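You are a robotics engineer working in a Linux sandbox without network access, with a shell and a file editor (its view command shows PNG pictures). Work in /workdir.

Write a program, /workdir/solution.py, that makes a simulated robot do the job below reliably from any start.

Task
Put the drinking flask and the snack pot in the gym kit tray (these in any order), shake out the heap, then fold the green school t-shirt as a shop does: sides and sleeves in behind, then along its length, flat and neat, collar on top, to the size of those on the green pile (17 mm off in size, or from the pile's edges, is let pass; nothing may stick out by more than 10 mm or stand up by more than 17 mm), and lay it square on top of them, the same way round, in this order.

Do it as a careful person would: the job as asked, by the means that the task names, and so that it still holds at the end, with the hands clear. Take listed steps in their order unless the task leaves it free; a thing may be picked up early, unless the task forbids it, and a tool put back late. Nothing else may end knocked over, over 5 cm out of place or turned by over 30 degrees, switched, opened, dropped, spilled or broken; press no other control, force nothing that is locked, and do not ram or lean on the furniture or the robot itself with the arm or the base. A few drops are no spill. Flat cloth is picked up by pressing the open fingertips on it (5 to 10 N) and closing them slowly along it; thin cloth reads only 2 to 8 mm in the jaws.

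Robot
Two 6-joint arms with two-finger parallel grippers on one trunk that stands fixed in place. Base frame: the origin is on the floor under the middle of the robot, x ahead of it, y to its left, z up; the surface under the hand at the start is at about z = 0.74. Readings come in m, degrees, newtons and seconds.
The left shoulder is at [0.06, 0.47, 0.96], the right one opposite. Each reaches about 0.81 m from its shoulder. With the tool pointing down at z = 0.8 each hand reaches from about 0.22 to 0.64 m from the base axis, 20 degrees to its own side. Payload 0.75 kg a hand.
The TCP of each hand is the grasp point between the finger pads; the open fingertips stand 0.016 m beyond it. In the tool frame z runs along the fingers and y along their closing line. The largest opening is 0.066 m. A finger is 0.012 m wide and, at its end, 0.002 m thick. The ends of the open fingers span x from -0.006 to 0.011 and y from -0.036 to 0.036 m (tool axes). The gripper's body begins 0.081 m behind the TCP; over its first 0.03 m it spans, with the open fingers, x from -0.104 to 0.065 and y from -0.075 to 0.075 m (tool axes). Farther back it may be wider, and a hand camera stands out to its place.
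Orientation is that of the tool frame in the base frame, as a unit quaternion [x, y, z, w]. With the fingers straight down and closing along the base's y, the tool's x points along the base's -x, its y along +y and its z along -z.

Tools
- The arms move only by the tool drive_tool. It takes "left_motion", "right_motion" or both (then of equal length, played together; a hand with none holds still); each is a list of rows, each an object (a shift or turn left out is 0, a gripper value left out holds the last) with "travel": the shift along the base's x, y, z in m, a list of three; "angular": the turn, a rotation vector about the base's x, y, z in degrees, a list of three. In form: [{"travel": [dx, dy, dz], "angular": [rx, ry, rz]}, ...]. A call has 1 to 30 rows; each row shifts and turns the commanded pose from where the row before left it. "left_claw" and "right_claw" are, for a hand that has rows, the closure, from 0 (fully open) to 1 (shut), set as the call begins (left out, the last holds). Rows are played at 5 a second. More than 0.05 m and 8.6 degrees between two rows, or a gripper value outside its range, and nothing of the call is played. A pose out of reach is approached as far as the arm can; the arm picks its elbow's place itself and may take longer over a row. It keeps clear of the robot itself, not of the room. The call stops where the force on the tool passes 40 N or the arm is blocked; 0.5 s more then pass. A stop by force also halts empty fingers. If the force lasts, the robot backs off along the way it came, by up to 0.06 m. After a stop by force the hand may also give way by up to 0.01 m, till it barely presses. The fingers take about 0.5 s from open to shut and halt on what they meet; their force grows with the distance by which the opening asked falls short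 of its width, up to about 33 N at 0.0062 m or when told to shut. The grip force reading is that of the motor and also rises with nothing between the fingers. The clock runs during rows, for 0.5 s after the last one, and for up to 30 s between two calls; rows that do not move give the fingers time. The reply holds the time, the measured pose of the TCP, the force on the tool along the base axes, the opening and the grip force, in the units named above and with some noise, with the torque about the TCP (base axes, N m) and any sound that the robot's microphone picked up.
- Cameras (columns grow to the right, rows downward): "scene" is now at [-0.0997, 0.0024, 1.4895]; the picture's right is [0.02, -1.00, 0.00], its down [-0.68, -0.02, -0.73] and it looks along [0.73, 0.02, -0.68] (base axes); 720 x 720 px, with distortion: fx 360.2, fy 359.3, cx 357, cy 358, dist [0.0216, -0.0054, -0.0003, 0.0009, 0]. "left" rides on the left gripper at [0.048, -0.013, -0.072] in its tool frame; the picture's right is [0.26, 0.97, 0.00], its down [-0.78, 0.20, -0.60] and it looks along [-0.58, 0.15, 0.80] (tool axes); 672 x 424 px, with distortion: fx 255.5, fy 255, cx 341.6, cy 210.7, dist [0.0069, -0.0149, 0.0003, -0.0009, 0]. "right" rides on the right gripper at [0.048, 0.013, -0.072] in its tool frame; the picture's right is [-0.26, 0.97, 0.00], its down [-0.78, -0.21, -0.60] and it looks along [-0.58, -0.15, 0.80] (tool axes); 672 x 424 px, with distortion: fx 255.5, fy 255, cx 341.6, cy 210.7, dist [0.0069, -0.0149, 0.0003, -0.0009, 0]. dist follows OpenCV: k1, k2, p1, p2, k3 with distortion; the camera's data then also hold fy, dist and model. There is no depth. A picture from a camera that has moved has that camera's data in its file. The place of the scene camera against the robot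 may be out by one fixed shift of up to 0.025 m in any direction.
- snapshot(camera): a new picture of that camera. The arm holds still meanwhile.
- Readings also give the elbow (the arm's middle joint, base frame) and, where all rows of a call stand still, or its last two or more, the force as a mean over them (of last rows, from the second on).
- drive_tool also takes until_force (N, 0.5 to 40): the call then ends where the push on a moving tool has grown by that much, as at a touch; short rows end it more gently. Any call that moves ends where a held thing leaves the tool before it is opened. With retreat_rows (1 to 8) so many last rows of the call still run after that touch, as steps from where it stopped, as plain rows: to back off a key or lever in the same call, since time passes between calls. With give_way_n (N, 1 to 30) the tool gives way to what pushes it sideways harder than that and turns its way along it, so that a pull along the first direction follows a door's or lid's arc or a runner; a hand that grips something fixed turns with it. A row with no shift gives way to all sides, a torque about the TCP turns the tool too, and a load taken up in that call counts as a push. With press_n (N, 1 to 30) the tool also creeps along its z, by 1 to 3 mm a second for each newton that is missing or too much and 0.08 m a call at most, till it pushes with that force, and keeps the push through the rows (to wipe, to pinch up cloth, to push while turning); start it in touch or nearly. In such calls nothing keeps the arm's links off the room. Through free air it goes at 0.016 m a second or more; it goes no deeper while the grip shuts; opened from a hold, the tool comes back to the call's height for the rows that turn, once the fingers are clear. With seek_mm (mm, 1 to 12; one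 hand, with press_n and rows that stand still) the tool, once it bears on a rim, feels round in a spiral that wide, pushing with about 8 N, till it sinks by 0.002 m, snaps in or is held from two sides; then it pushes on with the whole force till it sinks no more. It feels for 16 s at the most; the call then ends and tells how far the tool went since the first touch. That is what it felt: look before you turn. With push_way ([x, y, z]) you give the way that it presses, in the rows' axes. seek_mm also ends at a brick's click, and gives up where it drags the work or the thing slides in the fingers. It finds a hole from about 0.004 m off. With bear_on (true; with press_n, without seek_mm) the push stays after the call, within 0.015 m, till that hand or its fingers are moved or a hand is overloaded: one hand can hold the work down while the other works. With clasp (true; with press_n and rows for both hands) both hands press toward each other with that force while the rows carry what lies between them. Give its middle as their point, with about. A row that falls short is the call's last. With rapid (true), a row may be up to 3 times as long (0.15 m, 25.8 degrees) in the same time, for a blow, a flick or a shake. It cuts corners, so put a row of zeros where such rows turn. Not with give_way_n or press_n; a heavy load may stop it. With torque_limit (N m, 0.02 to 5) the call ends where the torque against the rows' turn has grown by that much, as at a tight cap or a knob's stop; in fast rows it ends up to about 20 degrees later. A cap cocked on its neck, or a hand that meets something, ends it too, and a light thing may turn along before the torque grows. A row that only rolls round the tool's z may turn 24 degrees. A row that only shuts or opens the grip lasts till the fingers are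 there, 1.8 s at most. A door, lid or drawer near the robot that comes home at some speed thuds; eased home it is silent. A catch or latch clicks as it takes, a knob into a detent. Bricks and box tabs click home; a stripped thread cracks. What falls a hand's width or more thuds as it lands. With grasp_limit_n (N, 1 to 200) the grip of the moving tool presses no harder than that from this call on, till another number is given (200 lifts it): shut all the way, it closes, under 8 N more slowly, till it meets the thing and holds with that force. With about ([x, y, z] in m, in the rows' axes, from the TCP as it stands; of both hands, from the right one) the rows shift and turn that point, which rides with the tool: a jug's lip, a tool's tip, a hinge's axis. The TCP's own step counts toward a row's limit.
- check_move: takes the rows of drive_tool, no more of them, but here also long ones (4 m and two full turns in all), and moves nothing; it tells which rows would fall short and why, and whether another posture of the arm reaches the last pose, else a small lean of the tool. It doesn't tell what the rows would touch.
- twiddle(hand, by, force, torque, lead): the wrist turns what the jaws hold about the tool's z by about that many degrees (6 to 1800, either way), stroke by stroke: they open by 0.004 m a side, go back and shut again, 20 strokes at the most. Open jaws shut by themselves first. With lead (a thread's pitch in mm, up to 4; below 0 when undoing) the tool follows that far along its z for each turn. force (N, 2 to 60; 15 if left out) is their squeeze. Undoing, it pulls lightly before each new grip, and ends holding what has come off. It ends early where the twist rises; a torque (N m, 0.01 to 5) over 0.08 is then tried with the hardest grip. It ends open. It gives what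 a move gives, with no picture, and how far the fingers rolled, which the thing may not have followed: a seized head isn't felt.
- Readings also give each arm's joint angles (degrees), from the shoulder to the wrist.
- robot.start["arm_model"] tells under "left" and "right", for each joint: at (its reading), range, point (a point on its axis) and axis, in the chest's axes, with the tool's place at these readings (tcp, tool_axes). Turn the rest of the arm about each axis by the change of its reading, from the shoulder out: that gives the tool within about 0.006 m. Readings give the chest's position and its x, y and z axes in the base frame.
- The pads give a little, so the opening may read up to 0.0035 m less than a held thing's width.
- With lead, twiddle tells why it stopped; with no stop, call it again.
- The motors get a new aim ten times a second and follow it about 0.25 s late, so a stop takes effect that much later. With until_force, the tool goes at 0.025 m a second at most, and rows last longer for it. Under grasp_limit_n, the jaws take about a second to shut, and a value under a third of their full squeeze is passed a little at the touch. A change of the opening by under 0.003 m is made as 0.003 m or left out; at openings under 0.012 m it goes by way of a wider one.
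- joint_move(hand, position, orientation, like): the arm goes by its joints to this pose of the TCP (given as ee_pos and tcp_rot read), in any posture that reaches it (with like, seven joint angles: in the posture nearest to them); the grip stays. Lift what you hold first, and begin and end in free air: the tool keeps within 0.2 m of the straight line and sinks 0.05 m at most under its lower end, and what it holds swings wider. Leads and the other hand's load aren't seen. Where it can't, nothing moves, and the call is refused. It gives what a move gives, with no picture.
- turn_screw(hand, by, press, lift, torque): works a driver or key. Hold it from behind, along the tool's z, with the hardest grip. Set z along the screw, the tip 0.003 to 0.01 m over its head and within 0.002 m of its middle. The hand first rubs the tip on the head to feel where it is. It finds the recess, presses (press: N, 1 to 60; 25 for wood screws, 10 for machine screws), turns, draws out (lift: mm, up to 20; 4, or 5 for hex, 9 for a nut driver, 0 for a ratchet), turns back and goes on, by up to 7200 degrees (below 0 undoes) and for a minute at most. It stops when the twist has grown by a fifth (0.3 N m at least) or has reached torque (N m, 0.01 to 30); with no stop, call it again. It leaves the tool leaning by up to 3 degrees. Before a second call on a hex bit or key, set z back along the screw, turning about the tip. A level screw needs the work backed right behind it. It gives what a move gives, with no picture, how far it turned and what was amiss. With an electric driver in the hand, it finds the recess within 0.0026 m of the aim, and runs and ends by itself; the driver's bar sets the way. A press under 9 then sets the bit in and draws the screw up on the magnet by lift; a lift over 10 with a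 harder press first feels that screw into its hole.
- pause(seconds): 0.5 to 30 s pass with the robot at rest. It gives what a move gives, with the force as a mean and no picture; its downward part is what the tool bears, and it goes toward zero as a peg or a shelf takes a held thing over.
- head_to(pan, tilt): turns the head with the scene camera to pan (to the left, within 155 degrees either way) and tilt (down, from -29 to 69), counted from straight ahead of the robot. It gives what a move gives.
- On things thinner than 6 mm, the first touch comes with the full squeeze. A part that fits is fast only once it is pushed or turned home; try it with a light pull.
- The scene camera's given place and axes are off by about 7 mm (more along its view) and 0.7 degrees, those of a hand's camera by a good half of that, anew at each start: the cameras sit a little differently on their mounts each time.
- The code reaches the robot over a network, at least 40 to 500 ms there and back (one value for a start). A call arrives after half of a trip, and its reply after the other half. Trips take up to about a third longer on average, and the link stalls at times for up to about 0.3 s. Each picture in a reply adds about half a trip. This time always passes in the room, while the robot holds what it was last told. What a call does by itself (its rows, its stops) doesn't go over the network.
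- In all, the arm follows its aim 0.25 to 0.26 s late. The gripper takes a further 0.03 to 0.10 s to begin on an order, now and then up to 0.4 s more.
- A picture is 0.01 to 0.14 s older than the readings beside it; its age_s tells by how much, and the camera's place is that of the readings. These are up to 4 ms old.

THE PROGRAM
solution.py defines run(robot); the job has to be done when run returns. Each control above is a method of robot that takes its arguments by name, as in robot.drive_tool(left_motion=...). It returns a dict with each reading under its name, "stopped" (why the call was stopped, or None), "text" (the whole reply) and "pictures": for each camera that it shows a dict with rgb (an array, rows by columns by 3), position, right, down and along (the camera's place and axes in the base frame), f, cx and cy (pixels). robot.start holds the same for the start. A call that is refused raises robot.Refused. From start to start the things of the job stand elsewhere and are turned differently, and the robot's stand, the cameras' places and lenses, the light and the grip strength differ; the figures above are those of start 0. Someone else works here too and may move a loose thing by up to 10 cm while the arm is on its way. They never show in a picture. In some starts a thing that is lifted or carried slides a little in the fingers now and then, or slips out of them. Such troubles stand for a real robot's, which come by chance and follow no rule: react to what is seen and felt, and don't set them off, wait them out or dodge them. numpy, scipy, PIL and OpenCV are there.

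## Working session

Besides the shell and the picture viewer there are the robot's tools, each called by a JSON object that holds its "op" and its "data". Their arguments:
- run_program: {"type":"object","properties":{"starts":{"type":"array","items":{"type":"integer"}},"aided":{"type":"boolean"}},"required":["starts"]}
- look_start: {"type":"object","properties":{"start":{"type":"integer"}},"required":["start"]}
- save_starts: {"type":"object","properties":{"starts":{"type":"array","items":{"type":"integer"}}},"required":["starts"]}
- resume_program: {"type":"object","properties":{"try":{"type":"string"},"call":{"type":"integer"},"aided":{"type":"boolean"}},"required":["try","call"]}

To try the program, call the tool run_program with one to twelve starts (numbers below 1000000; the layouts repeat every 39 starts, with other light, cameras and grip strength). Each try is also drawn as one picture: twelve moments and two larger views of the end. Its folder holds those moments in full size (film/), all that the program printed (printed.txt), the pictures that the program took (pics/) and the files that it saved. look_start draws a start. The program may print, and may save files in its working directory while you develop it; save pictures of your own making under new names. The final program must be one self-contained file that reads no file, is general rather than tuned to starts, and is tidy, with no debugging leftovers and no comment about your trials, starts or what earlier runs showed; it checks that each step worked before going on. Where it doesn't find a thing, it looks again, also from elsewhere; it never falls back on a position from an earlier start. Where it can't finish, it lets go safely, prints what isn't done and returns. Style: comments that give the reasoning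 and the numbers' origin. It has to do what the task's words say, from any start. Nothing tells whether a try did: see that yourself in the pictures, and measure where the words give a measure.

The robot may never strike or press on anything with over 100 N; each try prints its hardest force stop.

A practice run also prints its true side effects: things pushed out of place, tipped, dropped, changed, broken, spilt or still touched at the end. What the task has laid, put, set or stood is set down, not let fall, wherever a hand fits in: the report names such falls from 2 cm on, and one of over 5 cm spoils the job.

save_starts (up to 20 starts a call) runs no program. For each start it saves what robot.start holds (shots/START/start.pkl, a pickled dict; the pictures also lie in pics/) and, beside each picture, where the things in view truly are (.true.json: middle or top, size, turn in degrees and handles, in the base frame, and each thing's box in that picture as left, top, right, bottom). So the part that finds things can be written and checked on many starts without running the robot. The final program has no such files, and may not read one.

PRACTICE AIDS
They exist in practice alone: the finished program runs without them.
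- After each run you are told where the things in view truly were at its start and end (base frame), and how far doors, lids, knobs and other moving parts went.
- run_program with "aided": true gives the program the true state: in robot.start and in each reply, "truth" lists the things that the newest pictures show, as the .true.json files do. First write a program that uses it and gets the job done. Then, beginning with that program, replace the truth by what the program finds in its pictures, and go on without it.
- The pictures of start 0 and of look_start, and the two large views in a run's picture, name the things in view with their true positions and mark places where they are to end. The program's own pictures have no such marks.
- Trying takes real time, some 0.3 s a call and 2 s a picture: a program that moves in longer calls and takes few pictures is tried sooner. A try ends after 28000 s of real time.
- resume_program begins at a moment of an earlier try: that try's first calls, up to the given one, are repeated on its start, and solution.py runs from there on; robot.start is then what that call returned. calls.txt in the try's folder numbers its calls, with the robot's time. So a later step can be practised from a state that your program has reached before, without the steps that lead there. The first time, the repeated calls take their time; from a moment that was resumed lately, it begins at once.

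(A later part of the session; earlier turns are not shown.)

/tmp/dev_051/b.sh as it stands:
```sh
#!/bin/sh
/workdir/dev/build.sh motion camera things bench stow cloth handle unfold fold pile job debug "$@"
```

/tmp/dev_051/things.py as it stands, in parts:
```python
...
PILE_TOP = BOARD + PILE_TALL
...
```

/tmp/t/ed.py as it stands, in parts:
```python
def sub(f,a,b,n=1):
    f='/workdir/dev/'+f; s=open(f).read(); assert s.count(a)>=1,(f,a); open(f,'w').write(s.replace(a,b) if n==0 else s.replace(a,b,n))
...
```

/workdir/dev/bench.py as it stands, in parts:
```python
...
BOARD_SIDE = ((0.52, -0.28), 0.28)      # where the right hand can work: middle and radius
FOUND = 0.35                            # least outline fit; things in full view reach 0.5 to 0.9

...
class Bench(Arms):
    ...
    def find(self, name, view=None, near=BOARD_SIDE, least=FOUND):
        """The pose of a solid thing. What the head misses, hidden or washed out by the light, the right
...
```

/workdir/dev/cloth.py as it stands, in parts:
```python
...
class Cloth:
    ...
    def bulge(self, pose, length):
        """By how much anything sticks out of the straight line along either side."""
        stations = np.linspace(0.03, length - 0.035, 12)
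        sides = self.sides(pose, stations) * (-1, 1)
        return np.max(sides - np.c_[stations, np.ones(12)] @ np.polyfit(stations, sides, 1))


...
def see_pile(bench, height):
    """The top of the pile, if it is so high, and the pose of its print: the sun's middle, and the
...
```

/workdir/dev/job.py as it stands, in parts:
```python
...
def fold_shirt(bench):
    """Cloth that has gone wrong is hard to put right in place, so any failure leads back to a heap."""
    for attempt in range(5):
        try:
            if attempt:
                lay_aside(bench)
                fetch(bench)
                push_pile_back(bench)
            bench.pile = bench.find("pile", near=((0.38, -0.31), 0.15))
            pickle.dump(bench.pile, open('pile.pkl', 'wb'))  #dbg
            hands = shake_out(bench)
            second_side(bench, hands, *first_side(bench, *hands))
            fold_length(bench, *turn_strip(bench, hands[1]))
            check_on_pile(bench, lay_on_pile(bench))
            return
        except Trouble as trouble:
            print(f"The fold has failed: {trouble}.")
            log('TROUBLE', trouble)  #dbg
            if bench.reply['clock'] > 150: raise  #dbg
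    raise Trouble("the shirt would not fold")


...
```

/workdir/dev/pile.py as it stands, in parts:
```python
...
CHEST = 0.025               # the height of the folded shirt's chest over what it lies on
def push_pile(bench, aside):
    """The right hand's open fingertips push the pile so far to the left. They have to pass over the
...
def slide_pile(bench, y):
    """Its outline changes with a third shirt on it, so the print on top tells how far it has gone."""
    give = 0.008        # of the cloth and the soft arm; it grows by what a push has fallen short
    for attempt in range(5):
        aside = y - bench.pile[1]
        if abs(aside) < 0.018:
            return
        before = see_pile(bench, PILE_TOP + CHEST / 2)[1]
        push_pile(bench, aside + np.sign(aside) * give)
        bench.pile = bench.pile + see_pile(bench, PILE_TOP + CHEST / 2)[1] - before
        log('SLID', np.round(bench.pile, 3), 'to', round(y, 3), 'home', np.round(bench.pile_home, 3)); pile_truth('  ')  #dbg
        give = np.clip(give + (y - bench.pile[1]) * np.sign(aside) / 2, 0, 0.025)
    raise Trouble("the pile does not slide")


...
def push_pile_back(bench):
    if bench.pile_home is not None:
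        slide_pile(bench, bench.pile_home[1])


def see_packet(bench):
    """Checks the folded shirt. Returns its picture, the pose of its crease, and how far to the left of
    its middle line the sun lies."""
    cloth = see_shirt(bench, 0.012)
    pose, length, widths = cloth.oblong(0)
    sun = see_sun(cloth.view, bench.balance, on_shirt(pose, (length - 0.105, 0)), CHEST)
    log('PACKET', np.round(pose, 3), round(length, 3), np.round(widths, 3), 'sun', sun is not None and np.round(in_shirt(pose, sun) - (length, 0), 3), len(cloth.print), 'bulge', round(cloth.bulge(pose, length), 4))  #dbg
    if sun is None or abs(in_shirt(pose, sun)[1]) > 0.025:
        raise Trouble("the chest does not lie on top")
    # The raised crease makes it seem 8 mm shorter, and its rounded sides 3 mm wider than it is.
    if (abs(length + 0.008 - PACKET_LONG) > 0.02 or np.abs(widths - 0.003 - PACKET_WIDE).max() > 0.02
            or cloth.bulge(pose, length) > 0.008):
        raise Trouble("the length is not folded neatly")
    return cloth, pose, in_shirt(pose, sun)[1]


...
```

```bash
cd /workdir/dev; cat > /tmp/t/e52b.py <<'E'
exec(open('/tmp/t/ed.py').read())
sub('pile.py','''        before = see_pile(bench, PILE_TOP + CHEST / 2)[1]
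        push_pile(bench, aside + np.sign(aside) * give)
        bench.pile = bench.pile + see_pile(bench, PILE_TOP + CHEST / 2)[1] - before
''','''        to_print = see_pile(bench, PILE_TOP + CHEST / 2)[1] - bench.pile
        push_pile(bench, aside + np.sign(aside) * give)
        bench.pile = bench.pile + (0, aside / 2, 0)     # the middle of where it may be now
        bench.pile = see_pile(bench, PILE_TOP + CHEST / 2)[1] - to_print
''')
sub('pile.py','cloth.bulge(pose, length) > 0.008','cloth.bulge(pose, length) > 0.007')
sub('job.py','''                push_pile_back(bench)
            bench.pile = bench.find("pile", near=((0.38, -0.31), 0.15))
''','''            bench.pile = bench.find("pile", near=PILE_SIDE)
            push_pile_back(bench)
''')
sub('bench.py','FOUND = 0.35 ','PILE_SIDE = ((0.38, -0.31), 0.15)       # its near part, away from the heap of the same green\nFOUND = 0.35 ')
E
python3 /tmp/t/e52b.py; sed -i 's/b.pile_drawn/0/' e1.py; ./b.sh m1; cd /tmp/t; python3 dry7.py 2>&1 | grep '^ok\|^TRB\|^ERR\|Error\|File' | tail -22 | head -6; cat sun.py | head -30
```

```text
ok  (0.38, -0.31, 0, 0) met -0.212 left 0.000  t=61 0s
ok  (0.38, -0.31, 0, 0, 'short') met -0.229 left 0.017  t=61 0s
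ok  (0.392, -0.332, 6, 8) met -0.214 left -0.001  t=62 0s
ok  (0.392, -0.332, 6, 8, 'short') met -0.221 left 0.016  t=73 0s
ok  (0.392, -0.332, -5, -8) met -0.210 left 0.001  t=62 0s
ok  (0.392, -0.332, -5, -8, 'short') met -0.227 left 0.009  t=74 0s
import sys,re,glob,os; sys.path.insert(0,'/workdir/dev')
from off import *
ns=load('motion','camera','things','bench','stow','cloth'); Q=[]
ns['log']=lambda *a:Q.append(a[1])
globals().update({k:ns[k] for k in ns if not k.startswith('__')})
class B: 
    def look(s): return s.v
out=[]
for s in list(range(78))+[83]:
    st=pickle.load(open(f'/workdir/shots/{s}/start.pkl','rb'))
    b=B(); b.v=View(st['pictures']['scene']); b.balance=table_grey(b.v)
    b.pile,q=locate(b.v,b.balance,'pile',(0.38,-0.31),0.15)
    T=json.load(open(glob.glob(f'/workdir/shots/{s}/pics/*scene.true.json')[0])); T=T if isinstance(T,list) else T['things']
    t=([q for q in T if q['name']=='folded green t-shirt' and q['centre'][2]>0.77]+[dict(yaw=b.pile[2]-90)])[0]
    try:
        top,p=see_pile(b,PILE_TOP); out.append((s,Q[-1],len(top.print),*np.round(in_shirt(b.pile,p)*1000,1),round(p[2]-t['yaw']-90,1)))
    except Trouble as e: print(s,e)
o=np.array(out,float); print(np.round([o.min(0),np.median(o,0),o.max(0),o.std(0)],2)); print(o[np.isin(o[:,0],(44,64,22))])
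d=rundir(49,46); c=cal(d)
for f,near,h in (('152',(0.58,0),0.025),('152',(0.35,-0.21),0.048),('163',(0.4,-0.21),0.073),('165',(0.36,-0.21),0.073),('170',(0.36,-0.21),0.073)):
    v=View(picture(f'{d}/pics/{f}_scene.png'),c[0]); print(f,see_sun(v,np.array(near),h),Q[-1])
b=B(); b.balance=c[2]; b.pile=np.array([0.365,-0.208,3.8])
for f,h in (('152',0.048),('170',0.073)):
    b.v=View(picture(f'{d}/pics/{f}_scene.png'),c[0]); print(see_pile(b,h)[1])
# edges in first_side
for s in (17,42,40,58,6,10,2,37):
    d=rundir(46,s); c=cal(d); L=open(d+'/log.txt').read(); pile=pickle.load(open(d+'/pile.pkl','rb'))
    for f,down,pose,ast in re.findall(r'pic (\d+_scene.png)[^\n]*\nFLAT (\w+) (\[.*?\]) astray ([\d.]+)',L):
        pose=np.array(eval(pose)); cl=Cloth(View(picture(f'{d}/pics/{f}'),c[0]),c[2],pile,0.005); side=-np.sign(pose[2]); r=[]
        for end,aside,sense in zip((0,0.39),(0.135,0.135) if down=='True' else (0.077,0.1),(1,-1)):
```

```bash
cd /tmp/t; head -16 sun.py > sun2.py; timeout 500 python3 sun2.py; cd /workdir; python3 -m pyflakes solution.py 2>&1 | head
```

```text
python3.13: No module named pyflakes
  File "/tmp/t/sun2.py", line 16
    top,p=see_pile(b,PILE_TOP); out.append((s,Q[-1],len(top.print),*np.round(in_shirt(b.pile,p)*1000,1),round(p[2]-t['yaw']-90,1)))
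SyntaxError: expected 'except' or 'finally' block
```

```bash
cd /tmp/t; head -18 sun.py > sun2.py; timeout 500 python3 sun2.py
```

```text
[[ 0.0000e+00  8.1000e-01  1.2640e+03 -1.4000e+01 -3.8000e+00 -1.5000e+00]
 [ 3.9000e+01  9.6000e-01  1.4850e+03 -1.0600e+01 -9.0000e-01 -3.0000e-01]
 [ 8.3000e+01  9.7000e-01  2.1720e+03 -2.0000e+00  5.5000e+00  1.9000e+00]
 [ 2.2920e+01  2.0000e-02  1.0591e+02  1.4700e+00  1.8100e+00  7.0000e-01]]
[[ 2.200e+01  9.500e-01  1.264e+03 -1.080e+01  1.000e-01 -1.400e+00]
 [ 4.400e+01  8.100e-01  2.172e+03 -2.000e+00 -3.700e+00 -1.300e+00]
 [ 6.400e+01  9.300e-01  1.554e+03 -1.350e+01  7.000e-01 -3.000e-01]]
```

{"op": "run_program", "data": {"starts": [30,31,32,34,36,38,41,45,47,48,64,58], "aided": true}}

```text
start 30: the program ran to its end; ended at 173 s after 110 calls; force stops 0; side effects: none; picture: runs/052_start30/film.png
truly, at the start (base frame, m): drinking flask middle [0.654, -0.227, 0.797], turned -92.0 degrees; gym tray top [0.608, -0.353, 0.75], turned -92.0 degrees; snack pot middle [0.566, -0.225, 0.762], turned -92.0 degrees; green school t-shirt middle [0.46, 0.163, 0.774], its own corners (two of the hem, then the upper outer ends) [[0.467, 0.207, 0.741], [0.487, 0.157, 0.742], [0.469, 0.048, 0.741], [0.402, 0.203, 0.741]], the middle of its top edge [0.459, 0.133, 0.796], 18% lying open; folded green t-shirt middle [0.372, -0.298, 0.777], turned -91.0 degrees; folded green t-shirt middle [0.382, -0.296, 0.756], turned -93.0 degrees; pile board middle [0.472, -0.297, 0.743], turned -92.0 degrees; gym kit tray middle [0.608, -0.353, 0.761], turned -92.0 degrees; striped face towel middle [0.817, -0.339, 0.764], its own corners [[0.881, -0.231, 0.743], [0.812, -0.385, 0.742], [0.855, -0.449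, 0.743], [0.73, -0.204, 0.746]], 28% lying open
truly, at the end (base frame, m): drinking flask middle [0.646, -0.32, 0.801], turned -93.0 degrees; gym tray top [0.608, -0.353, 0.75], turned -92.0 degrees; snack pot middle [0.584, -0.361, 0.766], turned -91.0 degrees; green school t-shirt middle [0.381, 0.136, 0.746], its own corners (two of the hem, then the upper outer ends) [[0.501, -0.039, 0.744], [0.273, -0.081, 0.756], [0.41, 0.216, 0.755], [0.578, 0.245, 0.748]], the middle of its top edge [0.342, 0.314, 0.744], 71% lying open; folded green t-shirt middle [0.372, -0.298, 0.777], turned -91.0 degrees; folded green t-shirt middle [0.382, -0.296, 0.756], turned -93.0 degrees; pile board middle [0.472, -0.297, 0.743], turned -92.0 degrees; gym kit tray middle [0.608, -0.353, 0.761], turned -92.0 degrees
The fold has failed: the hem is not where it should be.
Stopped, as the hem is not where it should be. Not done: shake out the shirt, fold it and lay it on the pile; push the pile back to its place.

start 31: the program ran to its end; ended at 299 s after 140 calls; force stops 0; side effects: none; picture: runs/052_start31/film.png
truly, at the start (base frame, m): drinking flask middle [0.65, -0.219, 0.797], turned -87.0 degrees; gym tray top [0.615, -0.348, 0.75], turned -87.0 degrees; snack pot middle [0.562, -0.224, 0.762], turned -87.0 degrees; green school t-shirt middle [0.457, 0.141, 0.772], its own corners (two of the hem, then the upper outer ends) [[0.536, 0.145, 0.741], [0.464, 0.137, 0.741], [0.408, 0.239, 0.741], [0.512, 0.064, 0.741]], the middle of its top edge [0.373, 0.163, 0.745], 21% lying open; folded green t-shirt middle [0.374, -0.314, 0.777], turned -86.0 degrees; folded green t-shirt middle [0.386, -0.307, 0.756], turned -88.0 degrees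; pile board middle [0.474, -0.304, 0.743], turned -87.0 degrees
truly, at the end (base frame, m): drinking flask middle [0.65, -0.312, 0.801], turned -87.0 degrees; gym tray top [0.614, -0.347, 0.75], turned -87.0 degrees; snack pot middle [0.593, -0.356, 0.766], turned -82.0 degrees; green school t-shirt middle [0.356, -0.314, 0.799], its own corners (two of the hem, then the upper outer ends) [[0.441, -0.278, 0.796], [0.429, -0.321, 0.794], [0.407, -0.289, 0.798], [0.387, -0.323, 0.795]], the middle of its top edge [0.469, -0.32, 0.789], 29% lying open; folded green t-shirt middle [0.362, -0.314, 0.777], turned -90.0 degrees; folded green t-shirt middle [0.38, -0.32, 0.756], turned -92.0 degrees; pile board middle [0.474, -0.303, 0.743], turned -87.0 degrees; gym kit tray middle [0.614, -0.347, 0.761], turned -87.0 degrees
Done.

start 32: the program ran to its end; ended at 171 s after 103 calls; force stops 0; side effects: none; picture: runs/052_start32/film.png
truly, at the start (base frame, m): drinking flask middle [0.657, -0.247, 0.797], turned -93.0 degrees; gym tray top [0.609, -0.372, 0.75], turned -93.0 degrees; snack pot middle [0.569, -0.242, 0.762], turned -93.0 degrees; green school t-shirt middle [0.457, 0.141, 0.772], its own corners (two of the hem, then the upper outer ends) [[0.536, 0.145, 0.741], [0.464, 0.137, 0.741], [0.408, 0.239, 0.741], [0.512, 0.064, 0.741]], the middle of its top edge [0.373, 0.163, 0.745], 21% lying open; folded green t-shirt middle [0.373, -0.312, 0.777], turned -92.0 degrees; folded green t-shirt middle [0.383, -0.311, 0.756], turned -94.0 degrees; pile board middle [0.473, -0.313, 0.743], turned -93.0 degrees; gym kit tray middle [0.609, -0.372, 0.761], turned -93.0 degrees
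truly, at the end (base frame, m): drinking flask middle [0.643, -0.345, 0.801], turned -93.0 degrees; gym tray top [0.608, -0.372, 0.75], turned -93.0 degrees; snack pot middle [0.583, -0.388, 0.766], turned -94.0 degrees; green school t-shirt middle [0.421, 0.048, 0.747], its own corners (two of the hem, then the upper outer ends) [[0.412, 0.279, 0.746], [0.562, 0.22, 0.742], [0.579, -0.043, 0.744], [0.415, -0.053, 0.78]], the middle of its top edge [0.346, -0.135, 0.742], 75% lying open; folded green t-shirt middle [0.373, -0.312, 0.777], turned -92.0 degrees; folded green t-shirt middle [0.383, -0.311, 0.756], turned -94.0 degrees; pile board middle [0.473, -0.313, 0.743], turned -93.0 degrees; gym kit tray middle [0.608, -0.372, 0.761], turned -93.0 degrees
The fold has failed: the shirt does not lie flat.
Stopped, as the shirt does not lie flat. Not done: shake out the shirt, fold it and lay it on the pile; push the pile back to its place.

start 34: the program ran to its end; ended at 84 s after 62 calls; force stops 1, the hardest at 40 N; side effects: none; picture: runs/052_start34/film.png
truly, at the start (base frame, m): drinking flask middle [0.647, -0.221, 0.797], turned -89.0 degrees; gym tray top [0.608, -0.349, 0.75], turned -89.0 degrees; snack pot middle [0.559, -0.223, 0.762], turned -89.0 degrees; green school t-shirt middle [0.457, 0.141, 0.772], its own corners (two of the hem, then the upper outer ends) [[0.536, 0.146, 0.741], [0.464, 0.137, 0.741], [0.408, 0.239, 0.741], [0.512, 0.064, 0.741]], the middle of its top edge [0.373, 0.163, 0.745], 21% lying open; folded green t-shirt middle [0.369, -0.308, 0.777], turned -87.0 degrees; pile board middle [0.469, -0.3, 0.743], turned -89.0 degrees; folded green t-shirt middle [0.38, -0.302, 0.756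], turned -90.0 degrees; gym kit tray middle [0.608, -0.349, 0.761], turned -89.0 degrees; striped face towel middle [0.817, -0.339, 0.764], its own corners [[0.881, -0.231, 0.743], [0.812, -0.385, 0.742], [0.855, -0.449, 0.743], [0.73, -0.204, 0.746]], 28% lying open
truly, at the end (base frame, m): drinking flask middle [0.745, 0.091, 0.762], turned 93.0 degrees; gym tray top [0.609, -0.349, 0.75], turned -89.0 degrees; snack pot middle [0.638, -0.227, 0.771], turned -88.0 degrees; green school t-shirt middle [0.457, 0.141, 0.772], its own corners (two of the hem, then the upper outer ends) [[0.536, 0.146, 0.741], [0.464, 0.137, 0.741], [0.408, 0.239, 0.741], [0.512, 0.064, 0.741]], the middle of its top edge [0.373, 0.163, 0.745], 21% lying open; folded green t-shirt middle [0.369, -0.308, 0.777], turned -87.0 degrees; folded green t-shirt middle [0.38, -0.302, 0.756], turned -90.0 degrees; pile board middle [0.469, -0.3, 0.743], turned -89.0 degrees; gym kit tray middle [0.609, -0.349, 0.761], turned -89.0 degrees
Stopped, as the flask is not to be seen. Not done: put the flask and the snack pot in the tray; shake out the shirt, fold it and lay it on the pile; push the pile back to its place.

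start 36: the program ran to its end; ended at 365 s after 199 calls; force stops 4, the hardest at 40 N; side effects: none; picture: runs/052_start36/film.png
truly, at the start (base frame, m): drinking flask middle [0.647, -0.213, 0.797], turned -88.0 degrees; gym tray top [0.609, -0.341, 0.75], turned -88.0 degrees; snack pot middle [0.559, -0.215, 0.762], turned -88.0 degrees; green school t-shirt middle [0.463, 0.159, 0.772], its own corners (two of the hem, then the upper outer ends) [[0.384, 0.155, 0.741], [0.456, 0.163, 0.741], [0.512, 0.061, 0.741], [0.408, 0.236, 0.741]], the middle of its top edge [0.547, 0.137, 0.745], 20% lying open; folded green t-shirt middle [0.369, -0.301, 0.777], turned -87.0 degrees; folded green t-shirt middle [0.381, -0.295, 0.756], turned -90.0 degrees; pile board middle [0.469, -0.293, 0.743], turned -88.0 degrees; gym kit tray middle [0.609, -0.341, 0.761], turned -88.0 degrees
truly, at the end (base frame, m): drinking flask middle [0.638, -0.311, 0.801], turned -89.0 degrees; gym tray top [0.608, -0.342, 0.75], turned -88.0 degrees; snack pot middle [0.579, -0.358, 0.766], turned -88.0 degrees; green school t-shirt middle [0.372, -0.291, 0.802], its own corners (two of the hem, then the upper outer ends) [[0.427, -0.23, 0.807], [0.432, -0.265, 0.799], [0.437, -0.277, 0.797], [0.363, -0.194, 0.799]], the middle of its top edge [0.487, -0.291, 0.789], 29% lying open; folded green t-shirt middle [0.381, -0.295, 0.777], turned -89.0 degrees; folded green t-shirt middle [0.395, -0.297, 0.756], turned -89.0 degrees; pile board middle [0.469, -0.293, 0.743], turned -88.0 degrees; gym kit tray middle [0.608, -0.342, 0.761], turned -88.0 degrees
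Done.

start 38: the program ran to its end; ended at 273 s after 152 calls; force stops 1, the hardest at 40 N; side effects: none; picture: runs/052_start38/film.png
truly, at the start (base frame, m): drinking flask middle [0.653, -0.228, 0.797], turned -88.0 degrees; gym tray top [0.615, -0.356, 0.75], turned -88.0 degrees; snack pot middle [0.565, -0.231, 0.762], turned -88.0 degrees; green school t-shirt middle [0.457, 0.141, 0.772], its own corners (two of the hem, then the upper outer ends) [[0.536, 0.145, 0.741], [0.464, 0.137, 0.741], [0.408, 0.239, 0.741], [0.512, 0.064, 0.741]], the middle of its top edge [0.373, 0.163, 0.745], 21% lying open; folded green t-shirt middle [0.375, -0.316, 0.777], turned -87.0 degrees; folded green t-shirt middle [0.386, -0.311, 0.756], turned -90.0 degrees; pile board middle [0.475, -0.309, 0.743], turned -88.0 degrees; gym kit tray middle [0.615, -0.356, 0.761], turned -88.0 degrees
truly, at the end (base frame, m): drinking flask middle [0.649, -0.331, 0.801], turned -85.0 degrees; gym tray top [0.617, -0.365, 0.75], turned -85.0 degrees; snack pot middle [0.592, -0.38, 0.766], turned -84.0 degrees; green school t-shirt middle [0.365, -0.318, 0.799], its own corners (two of the hem, then the upper outer ends) [[0.438, -0.268, 0.805], [0.427, -0.322, 0.794], [0.419, -0.285, 0.8], [0.36, -0.245, 0.797]], the middle of its top edge [0.482, -0.317, 0.789], 30% lying open; folded green t-shirt middle [0.373, -0.323, 0.777], turned -87.0 degrees; folded green t-shirt middle [0.393, -0.321, 0.756], turned -89.0 degrees; pile board middle [0.475, -0.326, 0.743], turned -85.0 degrees; gym kit tray middle [0.617, -0.365, 0.761], turned -85.0 degrees
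Done.

start 41: the program ran to its end; ended at 298 s after 171 calls; force stops 1, the hardest at 40 N; side effects: none; picture: runs/052_start41/film.png
truly, at the start (base frame, m): drinking flask middle [0.648, -0.246, 0.797], turned -90.0 degrees; gym tray top [0.606, -0.373, 0.75], turned -90.0 degrees; snack pot middle [0.56, -0.246, 0.762], turned -90.0 degrees; green school t-shirt middle [0.46, 0.163, 0.774], its own corners (two of the hem, then the upper outer ends) [[0.467, 0.207, 0.741], [0.487, 0.157, 0.742], [0.469, 0.047, 0.741], [0.402, 0.203, 0.741]], the middle of its top edge [0.459, 0.133, 0.796], 18% lying open; folded green t-shirt middle [0.368, -0.325, 0.777], turned -89.0 degrees; folded green t-shirt middle [0.378, -0.321, 0.756], turned -91.0 degrees; pile board middle [0.468, -0.321, 0.743], turned -90.0 degrees; gym kit tray middle [0.606, -0.373, 0.761], turned -90.0 degrees
truly, at the end (base frame, m): drinking flask middle [0.64, -0.34, 0.801], turned -90.0 degrees; gym tray top [0.606, -0.373, 0.75], turned -90.0 degrees; snack pot middle [0.584, -0.382, 0.766], turned -91.0 degrees; green school t-shirt middle [0.362, -0.326, 0.8], its own corners (two of the hem, then the upper outer ends) [[0.45, -0.313, 0.799], [0.429, -0.368, 0.792], [0.411, -0.283, 0.814], [0.341, -0.263, 0.798]], the middle of its top edge [0.471, -0.334, 0.791], 27% lying open; folded green t-shirt middle [0.373, -0.325, 0.777], turned -91.0 degrees; folded green t-shirt middle [0.383, -0.333, 0.756], turned -93.0 degrees; pile board middle [0.468, -0.32, 0.743], turned -90.0 degrees; gym kit tray middle [0.606, -0.373, 0.761], turned -90.0 degrees
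Done.

start 45: the program ran to its end; ended at 329 s after 160 calls; force stops 0; side effects: none; picture: runs/052_start45/film.png
truly, at the start (base frame, m): drinking flask middle [0.672, -0.24, 0.797], turned -90.0 degrees; gym tray top [0.63, -0.367, 0.75], turned -90.0 degrees; snack pot middle [0.584, -0.24, 0.762], turned -90.0 degrees; green school t-shirt middle [0.463, 0.159, 0.772], its own corners (two of the hem, then the upper outer ends) [[0.384, 0.155, 0.741], [0.456, 0.163, 0.741], [0.512, 0.061, 0.741], [0.408, 0.236, 0.741]], the middle of its top edge [0.547, 0.137, 0.745], 20% lying open; folded green t-shirt middle [0.392, -0.32, 0.777], turned -89.0 degrees; folded green t-shirt middle [0.402, -0.316, 0.756], turned -91.0 degrees; pile board middle [0.492, -0.315, 0.743], turned -90.0 degrees
truly, at the end (base frame, m): drinking flask middle [0.666, -0.339, 0.801], turned -92.0 degrees; gym tray top [0.63, -0.368, 0.75], turned -90.0 degrees; snack pot middle [0.594, -0.382, 0.766], turned -92.0 degrees; green school t-shirt middle [0.381, -0.322, 0.799], its own corners (two of the hem, then the upper outer ends) [[0.472, -0.299, 0.796], [0.452, -0.357, 0.792], [0.445, -0.307, 0.795], [0.371, -0.306, 0.793]], the middle of its top edge [0.493, -0.33, 0.789], 29% lying open; folded green t-shirt middle [0.385, -0.328, 0.777], turned -94.0 degrees; folded green t-shirt middle [0.401, -0.327, 0.756], turned -93.0 degrees; pile board middle [0.492, -0.315, 0.743], turned -90.0 degrees; gym kit tray middle [0.63, -0.368, 0.761], turned -90.0 degrees
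Done.

start 47: the program ran to its end; ended at 371 s after 180 calls; force stops 0; side effects: none; picture: runs/052_start47/film.png
truly, at the start (base frame, m): drinking flask middle [0.653, -0.213, 0.797], turned -86.0 degrees; gym tray top [0.62, -0.343, 0.75], turned -86.0 degrees; snack pot middle [0.566, -0.219, 0.762], turned -86.0 degrees; green school t-shirt middle [0.46, 0.137, 0.774], its own corners (two of the hem, then the upper outer ends) [[0.453, 0.093, 0.741], [0.433, 0.143, 0.742], [0.451, 0.253, 0.741], [0.518, 0.097, 0.741]], the middle of its top edge [0.461, 0.167, 0.796], 18% lying open; folded green t-shirt middle [0.379, -0.312, 0.777], turned -85.0 degrees; folded green t-shirt middle [0.391, -0.304, 0.756], turned -88.0 degrees; pile board middle [0.479, -0.3, 0.743], turned -86.0 degrees
truly, at the end (base frame, m): drinking flask middle [0.646, -0.31, 0.801], turned -88.0 degrees; gym tray top [0.618, -0.346, 0.75], turned -84.0 degrees; snack pot middle [0.592, -0.369, 0.766], turned -87.0 degrees; green school t-shirt middle [0.392, -0.313, 0.801], its own corners (two of the hem, then the upper outer ends) [[0.461, -0.288, 0.793], [0.471, -0.326, 0.804], [0.453, -0.398, 0.788], [0.392, -0.26, 0.796]], the middle of its top edge [0.511, -0.309, 0.789], 30% lying open; folded green t-shirt middle [0.397, -0.315, 0.777], turned -87.0 degrees; folded green t-shirt middle [0.407, -0.315, 0.756], turned -87.0 degrees; pile board middle [0.479, -0.3, 0.743], turned -86.0 degrees; gym kit tray middle [0.618, -0.346, 0.761], turned -84.0 degrees
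Done.

start 48: the program ran to its end; ended at 278 s after 164 calls; force stops 1, the hardest at 40 N; side effects: none; picture: runs/052_start48/film.png
truly, at the start (base frame, m): drinking flask middle [0.648, -0.226, 0.797], turned -88.0 degrees; gym tray top [0.611, -0.355, 0.75], turned -88.0 degrees; snack pot middle [0.56, -0.23, 0.762], turned -88.0 degrees; green school t-shirt middle [0.46, 0.137, 0.774], its own corners (two of the hem, then the upper outer ends) [[0.453, 0.093, 0.741], [0.433, 0.143, 0.742], [0.451, 0.253, 0.741], [0.518, 0.097, 0.741]], the middle of its top edge [0.461, 0.167, 0.796], 18% lying open; folded green t-shirt middle [0.371, -0.317, 0.777], turned -87.0 degrees; folded green t-shirt middle [0.383, -0.311, 0.756], turned -89.0 degrees; pile board middle [0.471, -0.308, 0.743], turned -88.0 degrees; gym kit tray middle [0.611, -0.355, 0.761], turned -88.0 degrees
truly, at the end (base frame, m): drinking flask middle [0.644, -0.321, 0.801], turned -87.0 degrees; gym tray top [0.611, -0.355, 0.75], turned -88.0 degrees; snack pot middle [0.583, -0.368, 0.766], turned -88.0 degrees; green school t-shirt middle [0.36, -0.317, 0.799], its own corners (two of the hem, then the upper outer ends) [[0.434, -0.324, 0.793], [0.436, -0.339, 0.796], [0.389, -0.361, 0.799], [0.371, -0.325, 0.795]], the middle of its top edge [0.472, -0.316, 0.797], 29% lying open; folded green t-shirt middle [0.373, -0.312, 0.777], turned -91.0 degrees; folded green t-shirt middle [0.386, -0.319, 0.756], turned -92.0 degrees; pile board middle [0.471, -0.308, 0.743], turned -88.0 degrees; gym kit tray middle [0.611, -0.355, 0.761], turned -88.0 degrees
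Done.

start 64: the program ran to its end; ended at 246 s after 139 calls; force stops 0; side effects: none; picture: runs/052_start64/film.png
truly, at the start (base frame, m): drinking flask middle [0.66, -0.23, 0.797], turned -89.0 degrees; gym tray top [0.62, -0.358, 0.75], turned -89.0 degrees; snack pot middle [0.572, -0.231, 0.762], turned -89.0 degrees; green school t-shirt middle [0.463, 0.159, 0.772], its own corners (two of the hem, then the upper outer ends) [[0.384, 0.155, 0.741], [0.456, 0.163, 0.741], [0.512, 0.061, 0.741], [0.408, 0.236, 0.741]], the middle of its top edge [0.547, 0.137, 0.745], 20% lying open; folded green t-shirt middle [0.381, -0.315, 0.777], turned -88.0 degrees; folded green t-shirt middle [0.391, -0.31, 0.756], turned -90.0 degrees; pile board middle [0.481, -0.308, 0.743], turned -89.0 degrees; gym kit tray middle [0.62, -0.358, 0.761], turned -89.0 degrees
truly, at the end (base frame, m): drinking flask middle [0.651, -0.325, 0.801], turned -89.0 degrees; snack pot middle [0.591, -0.356, 0.782], turned -92.0 degrees; green school t-shirt middle [0.55, 0.022, 0.754], its own corners (two of the hem, then the upper outer ends) [[0.626, 0.049, 0.752], [0.603, 0.021, 0.745], [0.613, -0.043, 0.744], [0.545, 0.13, 0.743]], the middle of its top edge [0.672, 0.02, 0.742], 29% lying open; folded green t-shirt middle [0.381, -0.315, 0.777], turned -88.0 degrees; folded green t-shirt middle [0.391, -0.31, 0.756], turned -90.0 degrees; pile board middle [0.481, -0.308, 0.743], turned -89.0 degrees; gym kit tray middle [0.62, -0.358, 0.761], turned -89.0 degrees
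The fold has failed: the length is not folded neatly.
Stopped, as the length is not folded neatly. Not done: shake out the shirt, fold it and lay it on the pile; push the pile back to its place.

start 58: the program ran to its end; ended at 284 s after 152 calls; force stops 0; side effects: none; picture: runs/052_start58/film.png
truly, at the start (base frame, m): drinking flask middle [0.649, -0.21, 0.797], turned -86.0 degrees; gym tray top [0.616, -0.34, 0.75], turned -86.0 degrees; snack pot middle [0.561, -0.216, 0.762], turned -86.0 degrees; green school t-shirt middle [0.463, 0.159, 0.772], its own corners (two of the hem, then the upper outer ends) [[0.384, 0.155, 0.741], [0.456, 0.163, 0.741], [0.512, 0.061, 0.741], [0.408, 0.236, 0.741]], the middle of its top edge [0.547, 0.137, 0.745], 20% lying open; folded green t-shirt middle [0.375, -0.309, 0.777], turned -85.0 degrees; folded green t-shirt middle [0.387, -0.301, 0.756], turned -87.0 degrees; pile board middle [0.475, -0.297, 0.743], turned -86.0 degrees; gym kit tray middle [0.616, -0.34, 0.761], turned -86.0 degrees
truly, at the end (base frame, m): drinking flask middle [0.631, -0.31, 0.801], turned -94.0 degrees; gym tray top [0.614, -0.341, 0.75], turned -85.0 degrees; snack pot middle [0.595, -0.369, 0.766], turned -94.0 degrees; green school t-shirt middle [0.546, 0.024, 0.753], its own corners (two of the hem, then the upper outer ends) [[0.627, 0.102, 0.75], [0.604, 0.039, 0.745], [0.529, -0.082, 0.741], [0.557, 0.063, 0.753]], the middle of its top edge [0.668, 0.042, 0.742], 32% lying open; folded green t-shirt middle [0.375, -0.309, 0.777], turned -85.0 degrees; folded green t-shirt middle [0.387, -0.301, 0.756], turned -87.0 degrees; pile board middle [0.475, -0.297, 0.743], turned -86.0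 degrees; gym kit tray middle [0.614, -0.341, 0.761], turned -85.0 degrees
The fold has failed: the length is not folded neatly.
Stopped, as the length is not folded neatly. Not done: shake out the shirt, fold it and lay it on the pile; push the pile back to its place.
```

```bash
cd /tmp/t; python3 edges.py 52; cd /workdir/runs; for s in 30 31 32 36 38 41 45 47 48 64 58; do echo == $s; grep -v '^\[\|  pic\|  locate\|^SAG\|^ONE\|^strip\|^found\|^clear\|^NEXT\|  sun\|  edge\|^   \|  marks\|^END shirt\|^END pile\|^LAID' 052_start$s/log.txt | cut -c1-190; grep 'stopped' 052_start$s/log.txt | cut -c1-150; done
```

```text
31   near -14  -8 neck+16   8 left  -4   2 right  -7   8 sh  90 101 L 230 W 200 top 30 own  36 | near   8   8 neck+16 -10 left  -3  11 right  -9  -0
36   near   0 -24 neck+16   8 left -19   8 right  10   6 sh  68 102 L 237 W 207 top 48 own 101 | near  14 -10 neck+16  -6 left -17  11 right   8   4
38   near -15  -8 neck+16  11 left   2  10 right -13   2 sh  90 103 L 232 W 201 top 33 own  79 | near   8   9 neck+16  -9 left  -3  11 right  -8   0
41   near  -8  -9 neck+16  -0 left  -8  -9 right  -8  -5 sh  89  96 L 221 W 175 top 35 own  61 | near   5  -2 neck+16 -11 left  -5   2 right -11 -16
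45   near  -9 -18 neck+16   9 left  -8  10 right -11   8 sh  91 102 L 229 W 207 top 32 own  35 | near   5  -1 neck+16  -6 left  -8   7 right -10  11
47   near -14 -22 neck+16  16 left  -6  12 right  -6  11 sh  94  96 L 231 W 211 top 41 own  86 | near  -4 -12 neck+16   6 left  -6  12 right  -7  10
48   near  -7  -4 neck+16   1 left  -9   1 right  -6   1 sh  92  94 L 226 W 191 top 31 own  49 | near   8   8 neck+16 -13 left  -5   9 right -10  -7
== 30
FLAT False [0.365, -0.098, 88.929] astray 0.29 crease [0.097 0.098 0.101 0.104 0.103 0.11  0.111] print 642
FLAT True [0.359, -0.09, 94.328] astray 0.16 crease [0.093 0.094 0.088 0.081 0.078 0.076 0.074] print 0
TROUBLE the hem is not where it should be
== 31
FLAT False [0.422, -0.097, 93.011] astray 0.19 crease [0.14  0.146 0.147 0.146 0.146 0.144 0.139] print 1250
FLAT True [0.341, -0.103, 89.385] astray 0.07 crease [0.076 0.077 0.08  0.082 0.083 0.083 0.084] print 0
SIDE2 [-0.009 -0.153]
SIDE2 [ 0.316 -0.246]
STRIP [ 0.361 -0.112 88.891] 0.427 [0.168 0.174 0.18  0.184 0.182 0.184 0.188]
STRIP [6.48000e-01 1.80000e-02 1.74691e+02] 0.416 [0.177 0.177 0.174 0.176 0.178 0.183 0.184]
HEM [ 0.613  0.016 -5.309] half 0.077
PACKET [ 0.439  0.024 -3.799] 0.231 [0.187 0.187 0.189 0.192 0.192 0.193 0.196] sun [-0.107 -0.008] 1496 bulge 0.0019
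SLID [ 0.362 -0.216 11.012] to -0.212 home [ 0.37  -0.307  4.337]
PACKET [ 0.44   0.024 -3.723] 0.23 [0.187 0.187 0.189 0.191 0.192 0.193 0.196] sun [-0.107 -0.008] 1478 bulge 0.0019
END below [ 0.35  -0.215 10.753] goal [ 0.354 -0.225 10.753] end [ 0.286 -0.229  8.447] half 0.075 skew -0.8
STEER -0.0304 0.0021 2.5 held [ 0.077 -0.001]
STEER 0.0018 0.0002 -0.9 held [ 0.076 -0.003]
CHECK print 1370 [0.001 0.002] 0.7 beyond [-0.019 -0.012 -0.014  0.007]
SLID [ 0.365 -0.31   1.459] to -0.307 home [ 0.37  -0.307  4.337]
== 32
FLAT False [0.49, 0.249, -105.402] astray 0.07 crease [0.162 0.157 0.152 0.143 0.139 0.136 0.132] print 1503
FLAT True [0.407, 0.281, -100.017] astray 0.49 crease [0.081 0.083 0.083 0.083 0.081 0.078 0.081] print 0
TROUBLE the shirt does not lie flat
== 36
FLAT True [0.43, -0.088, 95.187] astray 0.1 crease [0.166 0.163 0.158 0.149 0.14  0.135 0.13 ] print 0
FLAT False [0.397, -0.102, 91.834] astray 0.22 crease [0.141 0.133 0.132 0.128 0.124 0.122 0.117] print 1138
FLAT True [0.309, -0.091, 83.323] astray 0.35 crease [0.051 0.062 0.068 0.071 0.077 0.084 0.088] print 0
FLAT False [0.387, -0.099, 90.287] astray 0.1 crease [0.124 0.118 0.122 0.117 0.123 0.121 0.121] print 1232
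FLAT True [0.33, -0.101, 86.555] astray 0.13 crease [0.071 0.073 0.076 0.075 0.077 0.08  0.082] print 0
SIDE2 [ 0.014 -0.14 ]
SIDE2 [ 0.313 -0.247]
STRIP [ 0.355 -0.113 86.903] 0.427 [0.165 0.172 0.176 0.18  0.185 0.186 0.187]
STRIP [6.46000e-01 1.20000e-02 1.71163e+02] 0.406 [0.174 0.175 0.172 0.171 0.179 0.184 0.187]
HEM [ 0.597  0.025 -8.837] half 0.079
PACKET [  0.441   0.054 -14.937] 0.232 [0.194 0.2   0.203 0.203 0.201 0.207 0.207] sun [-0.114 -0.015] 1275 bulge 0.0064
SLID [ 0.365 -0.24   0.495] to -0.212 home [ 0.362 -0.293  2.405]
SLID [ 0.371 -0.218 -1.292] to -0.212 home [ 0.362 -0.293  2.405]
PACKET [  0.441   0.054 -14.987] 0.232 [0.194 0.2   0.203 0.202 0.201 0.207 0.208] sun [-0.113 -0.015] 1275 bulge 0.006
MISSED ['right']
END below [ 0.359 -0.215 -0.834] goal [ 0.361 -0.233 -0.834] end [ 0.293 -0.22  -0.76 ] half 0.081 skew 1.6
STEER -0.0361 -0.0146 3.1 held [0.075 0.008]
STEER -0.0001 -0.0012 0.1 held [0.076 0.008]
CHECK print 1402 [0.    0.001] 9.0 beyond [-0.014 -0.005 -0.016  0.003]
SLID [ 0.375 -0.296  2.008] to -0.293 home [ 0.362 -0.293  2.405]
[1795|281.7] push_pile    R [ 0.375 -0.34   0.767] e=[0 0 0] l=26 F=[4 2 1] w=65.3 stopped in row 16 (right hand): the force on the tool passed its li
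[1816|294.8] push_pile    R [ 0.375 -0.338  0.759] e=[0 0 0] l=25 F=[ 2  0 -1] w=65.8 stopped in row 12 (right hand): the force on the tool passed its
[1864|308.4] grip         L [0.484 0.119 0.748] e=[0 0 0] l=13 F=[ 6 -4  2] w=3.7 R [ 0.443 -0.035  0.744] e=[0 0 0] l=13 F=[ 4  3 -1] w=49.7 stopped 
[1960|318.6] grip         R [ 0.449 -0.031  0.745] e=[0 0 0] l=14 F=[ 3  2 -1] w=54.1 stopped in row 2 (right hand): the force on the tool passed its 
== 38
FLAT False [0.418, -0.11, 91.883] astray 0.13 crease [0.143 0.144 0.145 0.143 0.143 0.144 0.143] print 1322
FLAT True [0.336, -0.097, 88.005] astray 0.2 crease [0.077 0.075 0.077 0.083 0.084 0.087 0.088] print 0
SIDE2 [-0.011 -0.15 ]
SIDE2 [ 0.316 -0.245]
MISSED ['left']
STRIP [ 0.358 -0.113 89.749] 0.43 [0.17  0.176 0.178 0.184 0.18  0.184 0.186]
STRIP [6.56000e-01 2.40000e-02 1.76201e+02] 0.424 [0.17  0.175 0.18  0.181 0.178 0.179 0.183]
HEM [ 0.615  0.025 -3.799] half 0.077
PACKET [ 0.447  0.037 -4.331] 0.222 [0.191 0.19  0.192 0.192 0.191 0.19  0.191] sun [-0.101 -0.008] 1213 bulge 0.0013
SLID [ 0.362 -0.243  7.085] to -0.212 home [ 0.368 -0.312  2.716]
SLID [ 0.371 -0.197  3.525] to -0.212 home [ 0.368 -0.312  2.716]
PACKET [ 0.446  0.038 -4.574] 0.223 [0.191 0.19  0.192 0.192 0.19  0.19  0.192] sun [-0.101 -0.008] 1214 bulge 0.0014
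END below [ 0.36  -0.195  2.743] goal [ 0.363 -0.206  2.743] end [ 0.295 -0.203  1.274] half 0.077 skew 0.0
STEER -0.0228 0.0012 -2.2 held [ 0.069 -0.004]
STEER 0.0018 -0.0014 -0.7 held [ 0.068 -0.003]
CHECK print 1177 [0.002 0.006] 1.6 beyond [-0.022 -0.007 -0.011  0.001]
SLID [ 0.375 -0.321  4.453] to -0.312 home [ 0.368 -0.312  2.716]
[1460|206.2] push_pile    R [ 0.375 -0.344  0.763] e=[0 0 0] l=26 F=[2 0 0] w=66.1 stopped in row 16 (right hand): the force on the tool passed its li
== 41
AGAIN
FLAT False [0.418, -0.122, 91.432] astray 0.19 crease [0.147 0.142 0.142 0.145 0.149 0.152 0.149] print 1385
FLAT True [0.346, -0.114, 88.978] astray 0.06 crease [0.093 0.09  0.086 0.082 0.084 0.085 0.087] print 0
SIDE2 [-0.01  -0.148]
SIDE2 [ 0.317 -0.245]
STRIP [ 0.349 -0.127 86.292] 0.431 [0.164 0.172 0.177 0.179 0.181 0.178 0.177]
STRIP [6.52000e-01 3.70000e-02 1.80785e+02] 0.435 [0.17  0.174 0.176 0.176 0.172 0.172 0.176]
STRIP [6.58000e-01 4.30000e-02 1.84892e+02] 0.434 [0.172 0.177 0.176 0.176 0.174 0.174 0.176]
HEM [0.619 0.029 4.892] half 0.074
HEM [0.596 0.026 4.892] half 0.074
PACKET [4.210e-01 1.000e-03 7.418e+00] 0.22 [0.184 0.185 0.184 0.185 0.186 0.185 0.181] sun [-0.102 -0.008] 1284 bulge 0.002
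SLID [ 0.365 -0.23   0.247] to -0.212 home [ 0.36  -0.319  0.431]
PACKET [0.42 0.   7.47] 0.22 [0.184 0.185 0.184 0.185 0.187 0.185 0.181] sun [-0.101 -0.009] 1263 bulge 0.0023
END below [ 0.354 -0.227  1.479] goal [ 0.356 -0.239  1.479] end [ 0.288 -0.232 -0.2  ] half 0.073 skew -0.2
STEER -0.0223 -0.0042 1.3 held [0.063 0.003]
STEER 0.0018 0.0021 0.6 held [0.062 0.002]
CHECK print 1237 [-0.002  0.006] -1.7 beyond [-0.018 -0.017 -0.012 -0.004]
SLID [ 0.367 -0.322 -2.46 ] to -0.319 home [ 0.36  -0.319  0.431]
[1859|245.4] push_pile    R [ 0.37  -0.332  0.763] e=[0 0 0] l=26 F=[ 2  0 -1] w=65.9 stopped in row 18 (right hand): the force on the tool passed its
== 45
FLAT True [0.426, -0.106, 92.314] astray 0.06 crease [0.156 0.15  0.144 0.138 0.136 0.143 0.145] print 0
FLAT False [0.422, -0.095, 93.65] astray 0.25 crease [0.152 0.139 0.131 0.127 0.122 0.131 0.135] print 1310
FLAT True [0.355, -0.101, 89.65] astray 0.14 crease [0.094 0.09  0.09  0.089 0.089 0.091 0.094] print 0
SIDE2 [-0.014 -0.142]
SIDE2 [ 0.316 -0.243]
STRIP [ 0.357 -0.117 87.728] 0.433 [0.177 0.179 0.182 0.182 0.187 0.189 0.186]
STRIP [6.5200e-01 4.0000e-02 1.8095e+02] 0.433 [0.17  0.176 0.176 0.18  0.18  0.182 0.184]
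STRIP [6.58000e-01 4.90000e-02 1.85988e+02] 0.428 [0.171 0.173 0.176 0.18  0.181 0.184 0.184]
HEM [0.614 0.048 5.988] half 0.077
HEM [0.59  0.046 5.988] half 0.077
PACKET [0.419 0.037 5.001] 0.22 [0.189 0.193 0.194 0.195 0.195 0.193 0.192] sun [-0.111 -0.008] 1274 bulge 0.0013
SLID [ 0.389 -0.219  1.343] to -0.212 home [ 0.392 -0.318 -0.397]
PACKET [0.419 0.037 4.959] 0.221 [0.189 0.193 0.194 0.195 0.195 0.194 0.192] sun [-0.112 -0.007] 1275 bulge 0.0013
END below [ 0.378 -0.219  4.351] goal [ 0.38  -0.229  4.351] end [ 0.312 -0.226  2.333] half 0.078 skew -0.5
STEER -0.0149 0.0054 0.3 held [ 0.064 -0.009]
STEER 0.0006 -0.0003 -0.4 held [ 0.064 -0.009]
CHECK print 1345 [0.003 0.002] -1.6 beyond [-0.013 -0.009 -0.013  0.006]
SLID [ 0.39  -0.326 -4.398] to -0.318 home [ 0.392 -0.318 -0.397]
== 47
MISSED ['left']
FLAT True [0.48, 0.239, -103.983] astray 0.01 crease [0.146 0.134 0.125 0.123 0.119 0.125 0.125] print 0
FLAT False [0.468, 0.256, -103.558] astray 0.05 crease [0.139 0.132 0.126 0.121 0.12  0.12  0.12 ] print 1139
FLAT True [0.398, 0.283, -97.506] astray 0.03 crease [0.075 0.074 0.076 0.079 0.082 0.085 0.089] print 0
SIDE2 [-0.002  0.149]
SIDE2 [0.309 0.244]
STRIP [  0.42    0.29  -97.738] 0.43 [0.165 0.174 0.178 0.18  0.179 0.185 0.187]
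STRIP [6.49000e-01 3.40000e-02 1.83944e+02] 0.42 [0.162 0.174 0.179 0.184 0.181 0.184 0.179]
HEM [0.606 0.024 3.944] half 0.075
PACKET [0.436 0.006 3.77 ] 0.223 [0.187 0.187 0.187 0.19  0.192 0.194 0.197] sun [-0.108  0.005] 1303 bulge 0.0028
SLID [ 0.383 -0.225 -2.936] to -0.212 home [ 0.371 -0.309  4.29 ]
PACKET [0.436 0.006 3.814] 0.223 [0.188 0.187 0.187 0.189 0.193 0.196 0.197] sun [-0.108  0.005] 1307 bulge 0.0029
END below [ 0.372 -0.223 -2.255] goal [ 0.374 -0.221 -2.255] end [ 0.306 -0.225 -4.344] half 0.077 skew -0.6
STEER -0.0166 0.0009 -1.0 held [0.067 0.01 ]
STEER -0.0014 0.0014 -0.5 held [0.068 0.009]
CHECK print 1250 [ 0.004 -0.004] 5.8 beyond [-0.012 -0.001 -0.01   0.006]
SLID [ 0.389 -0.314  2.447] to -0.309 home [ 0.371 -0.309  4.29 ]
== 48
FLAT False [0.486, 0.258, -103.346] astray 0.05 crease [0.162 0.16  0.151 0.144 0.135 0.135 0.132] print 1152
FLAT True [0.403, 0.283, -96.907] astray 0.04 crease [0.087 0.085 0.083 0.084 0.084 0.085 0.089] print 0
SIDE2 [-0.003  0.15 ]
SIDE2 [0.308 0.247]
STRIP [  0.416   0.294 -98.463] 0.432 [0.167 0.173 0.177 0.175 0.177 0.182 0.18 ]
STRIP [6.67000e-01 4.10000e-02 1.84883e+02] 0.433 [0.157 0.165 0.176 0.177 0.177 0.18  0.178]
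HEM [0.619 0.026 4.883] half 0.074
HEM [0.597 0.023 4.883] half 0.074
PACKET [4.27e-01 5.00e-03 6.11e+00] 0.22 [0.181 0.184 0.186 0.189 0.19  0.189 0.19 ] sun [-0.093 -0.002] 1122 bulge 0.0023
SLID [ 0.371 -0.209  0.376] to -0.212 home [ 0.366 -0.311  2.781]
PACKET [4.28e-01 6.00e-03 6.01e+00] 0.22 [0.181 0.186 0.186 0.189 0.189 0.189 0.19 ] sun [-0.094 -0.002] 1131 bulge 0.0018
END below [ 0.36  -0.206  1.291] goal [ 0.362 -0.212  1.291] end [ 0.294 -0.212  0.28 ] half 0.071 skew 0.5
STEER -0.0329 -0.0054 1.9 held [0.074 0.011]
STEER 0.0005 0.0012 0.2 held [0.073 0.01 ]
CHECK print 1153 [0.001 0.001] -2.7 beyond [-0.025 -0.016 -0.012  0.003]
SLID [ 0.373 -0.308 -1.204] to -0.311 home [ 0.366 -0.311  2.781]
[1408|198.8] grip         L [0.263 0.082 0.748] e=[0 0 0] l=12 F=[ 3 -4  2] w=5.8 R [ 0.276 -0.066  0.746] e=[0 0 0] l=13 F=[0 2 0] w=4.4 stopped in r
== 64
FLAT True [0.422, -0.122, 93.035] astray 0.14 crease [0.144 0.141 0.141 0.14  0.137 0.136 0.135] print 448
FLAT False [0.404, -0.099, 92.202] astray 0.18 crease [0.137 0.131 0.125 0.122 0.118 0.122 0.124] print 1711
FLAT True [0.346, -0.102, 88.081] astray 0.1 crease [0.078 0.082 0.082 0.082 0.084 0.087 0.091] print 571
SIDE2 [-0.005 -0.145]
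SIDE2 [ 0.312 -0.244]
STRIP [ 0.364 -0.113 88.248] 0.432 [0.166 0.173 0.172 0.168 0.17  0.166 0.182]
STRIP [6.50000e-01 2.20000e-02 1.76391e+02] 0.426 [0.168 0.17  0.165 0.168 0.17  0.163 0.178]
HEM [ 0.607  0.019 -3.609] half 0.073
PACKET [ 0.442  0.042 -8.825] 0.231 [0.176 0.189 0.188 0.195 0.192 0.177 0.184] sun [-0.112 -0.007] 1 bulge 0.0104
TROUBLE the length is not folded neatly
== 58
MISSED ['right']
FLAT True [0.42, -0.117, 94.405] astray 0.0 crease [0.158 0.148 0.144 0.139 0.131 0.135 0.132] print 0
FLAT False [0.4, -0.095, 93.257] astray 0.01 crease [0.138 0.135 0.126 0.122 0.119 0.118 0.117] print 1214
FLAT True [0.312, -0.108, 84.263] astray 0.15 crease [0.065 0.067 0.068 0.072 0.074 0.079 0.084] print 0
SIDE2 [-0.009 -0.15 ]
SIDE2 [ 0.31 -0.24]
STRIP [ 0.341 -0.122 85.87 ] 0.435 [0.17  0.175 0.174 0.171 0.176 0.178 0.183]
STRIP [6.38000e-01 6.00000e-03 1.72806e+02] 0.414 [0.177 0.176 0.171 0.172 0.174 0.177 0.178]
STRIP [6.5300e-01 2.7000e-02 1.7857e+02] 0.408 [0.176 0.174 0.172 0.171 0.173 0.174 0.176]
HEM [ 0.601  0.027 -1.43 ] half 0.073
PACKET [ 0.437  0.021 -2.205] 0.232 [0.19  0.202 0.218 0.221 0.221 0.223 0.218] sun [-0.116 -0.005] 1283 bulge 0.0092
TROUBLE the length is not folded neatly
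```

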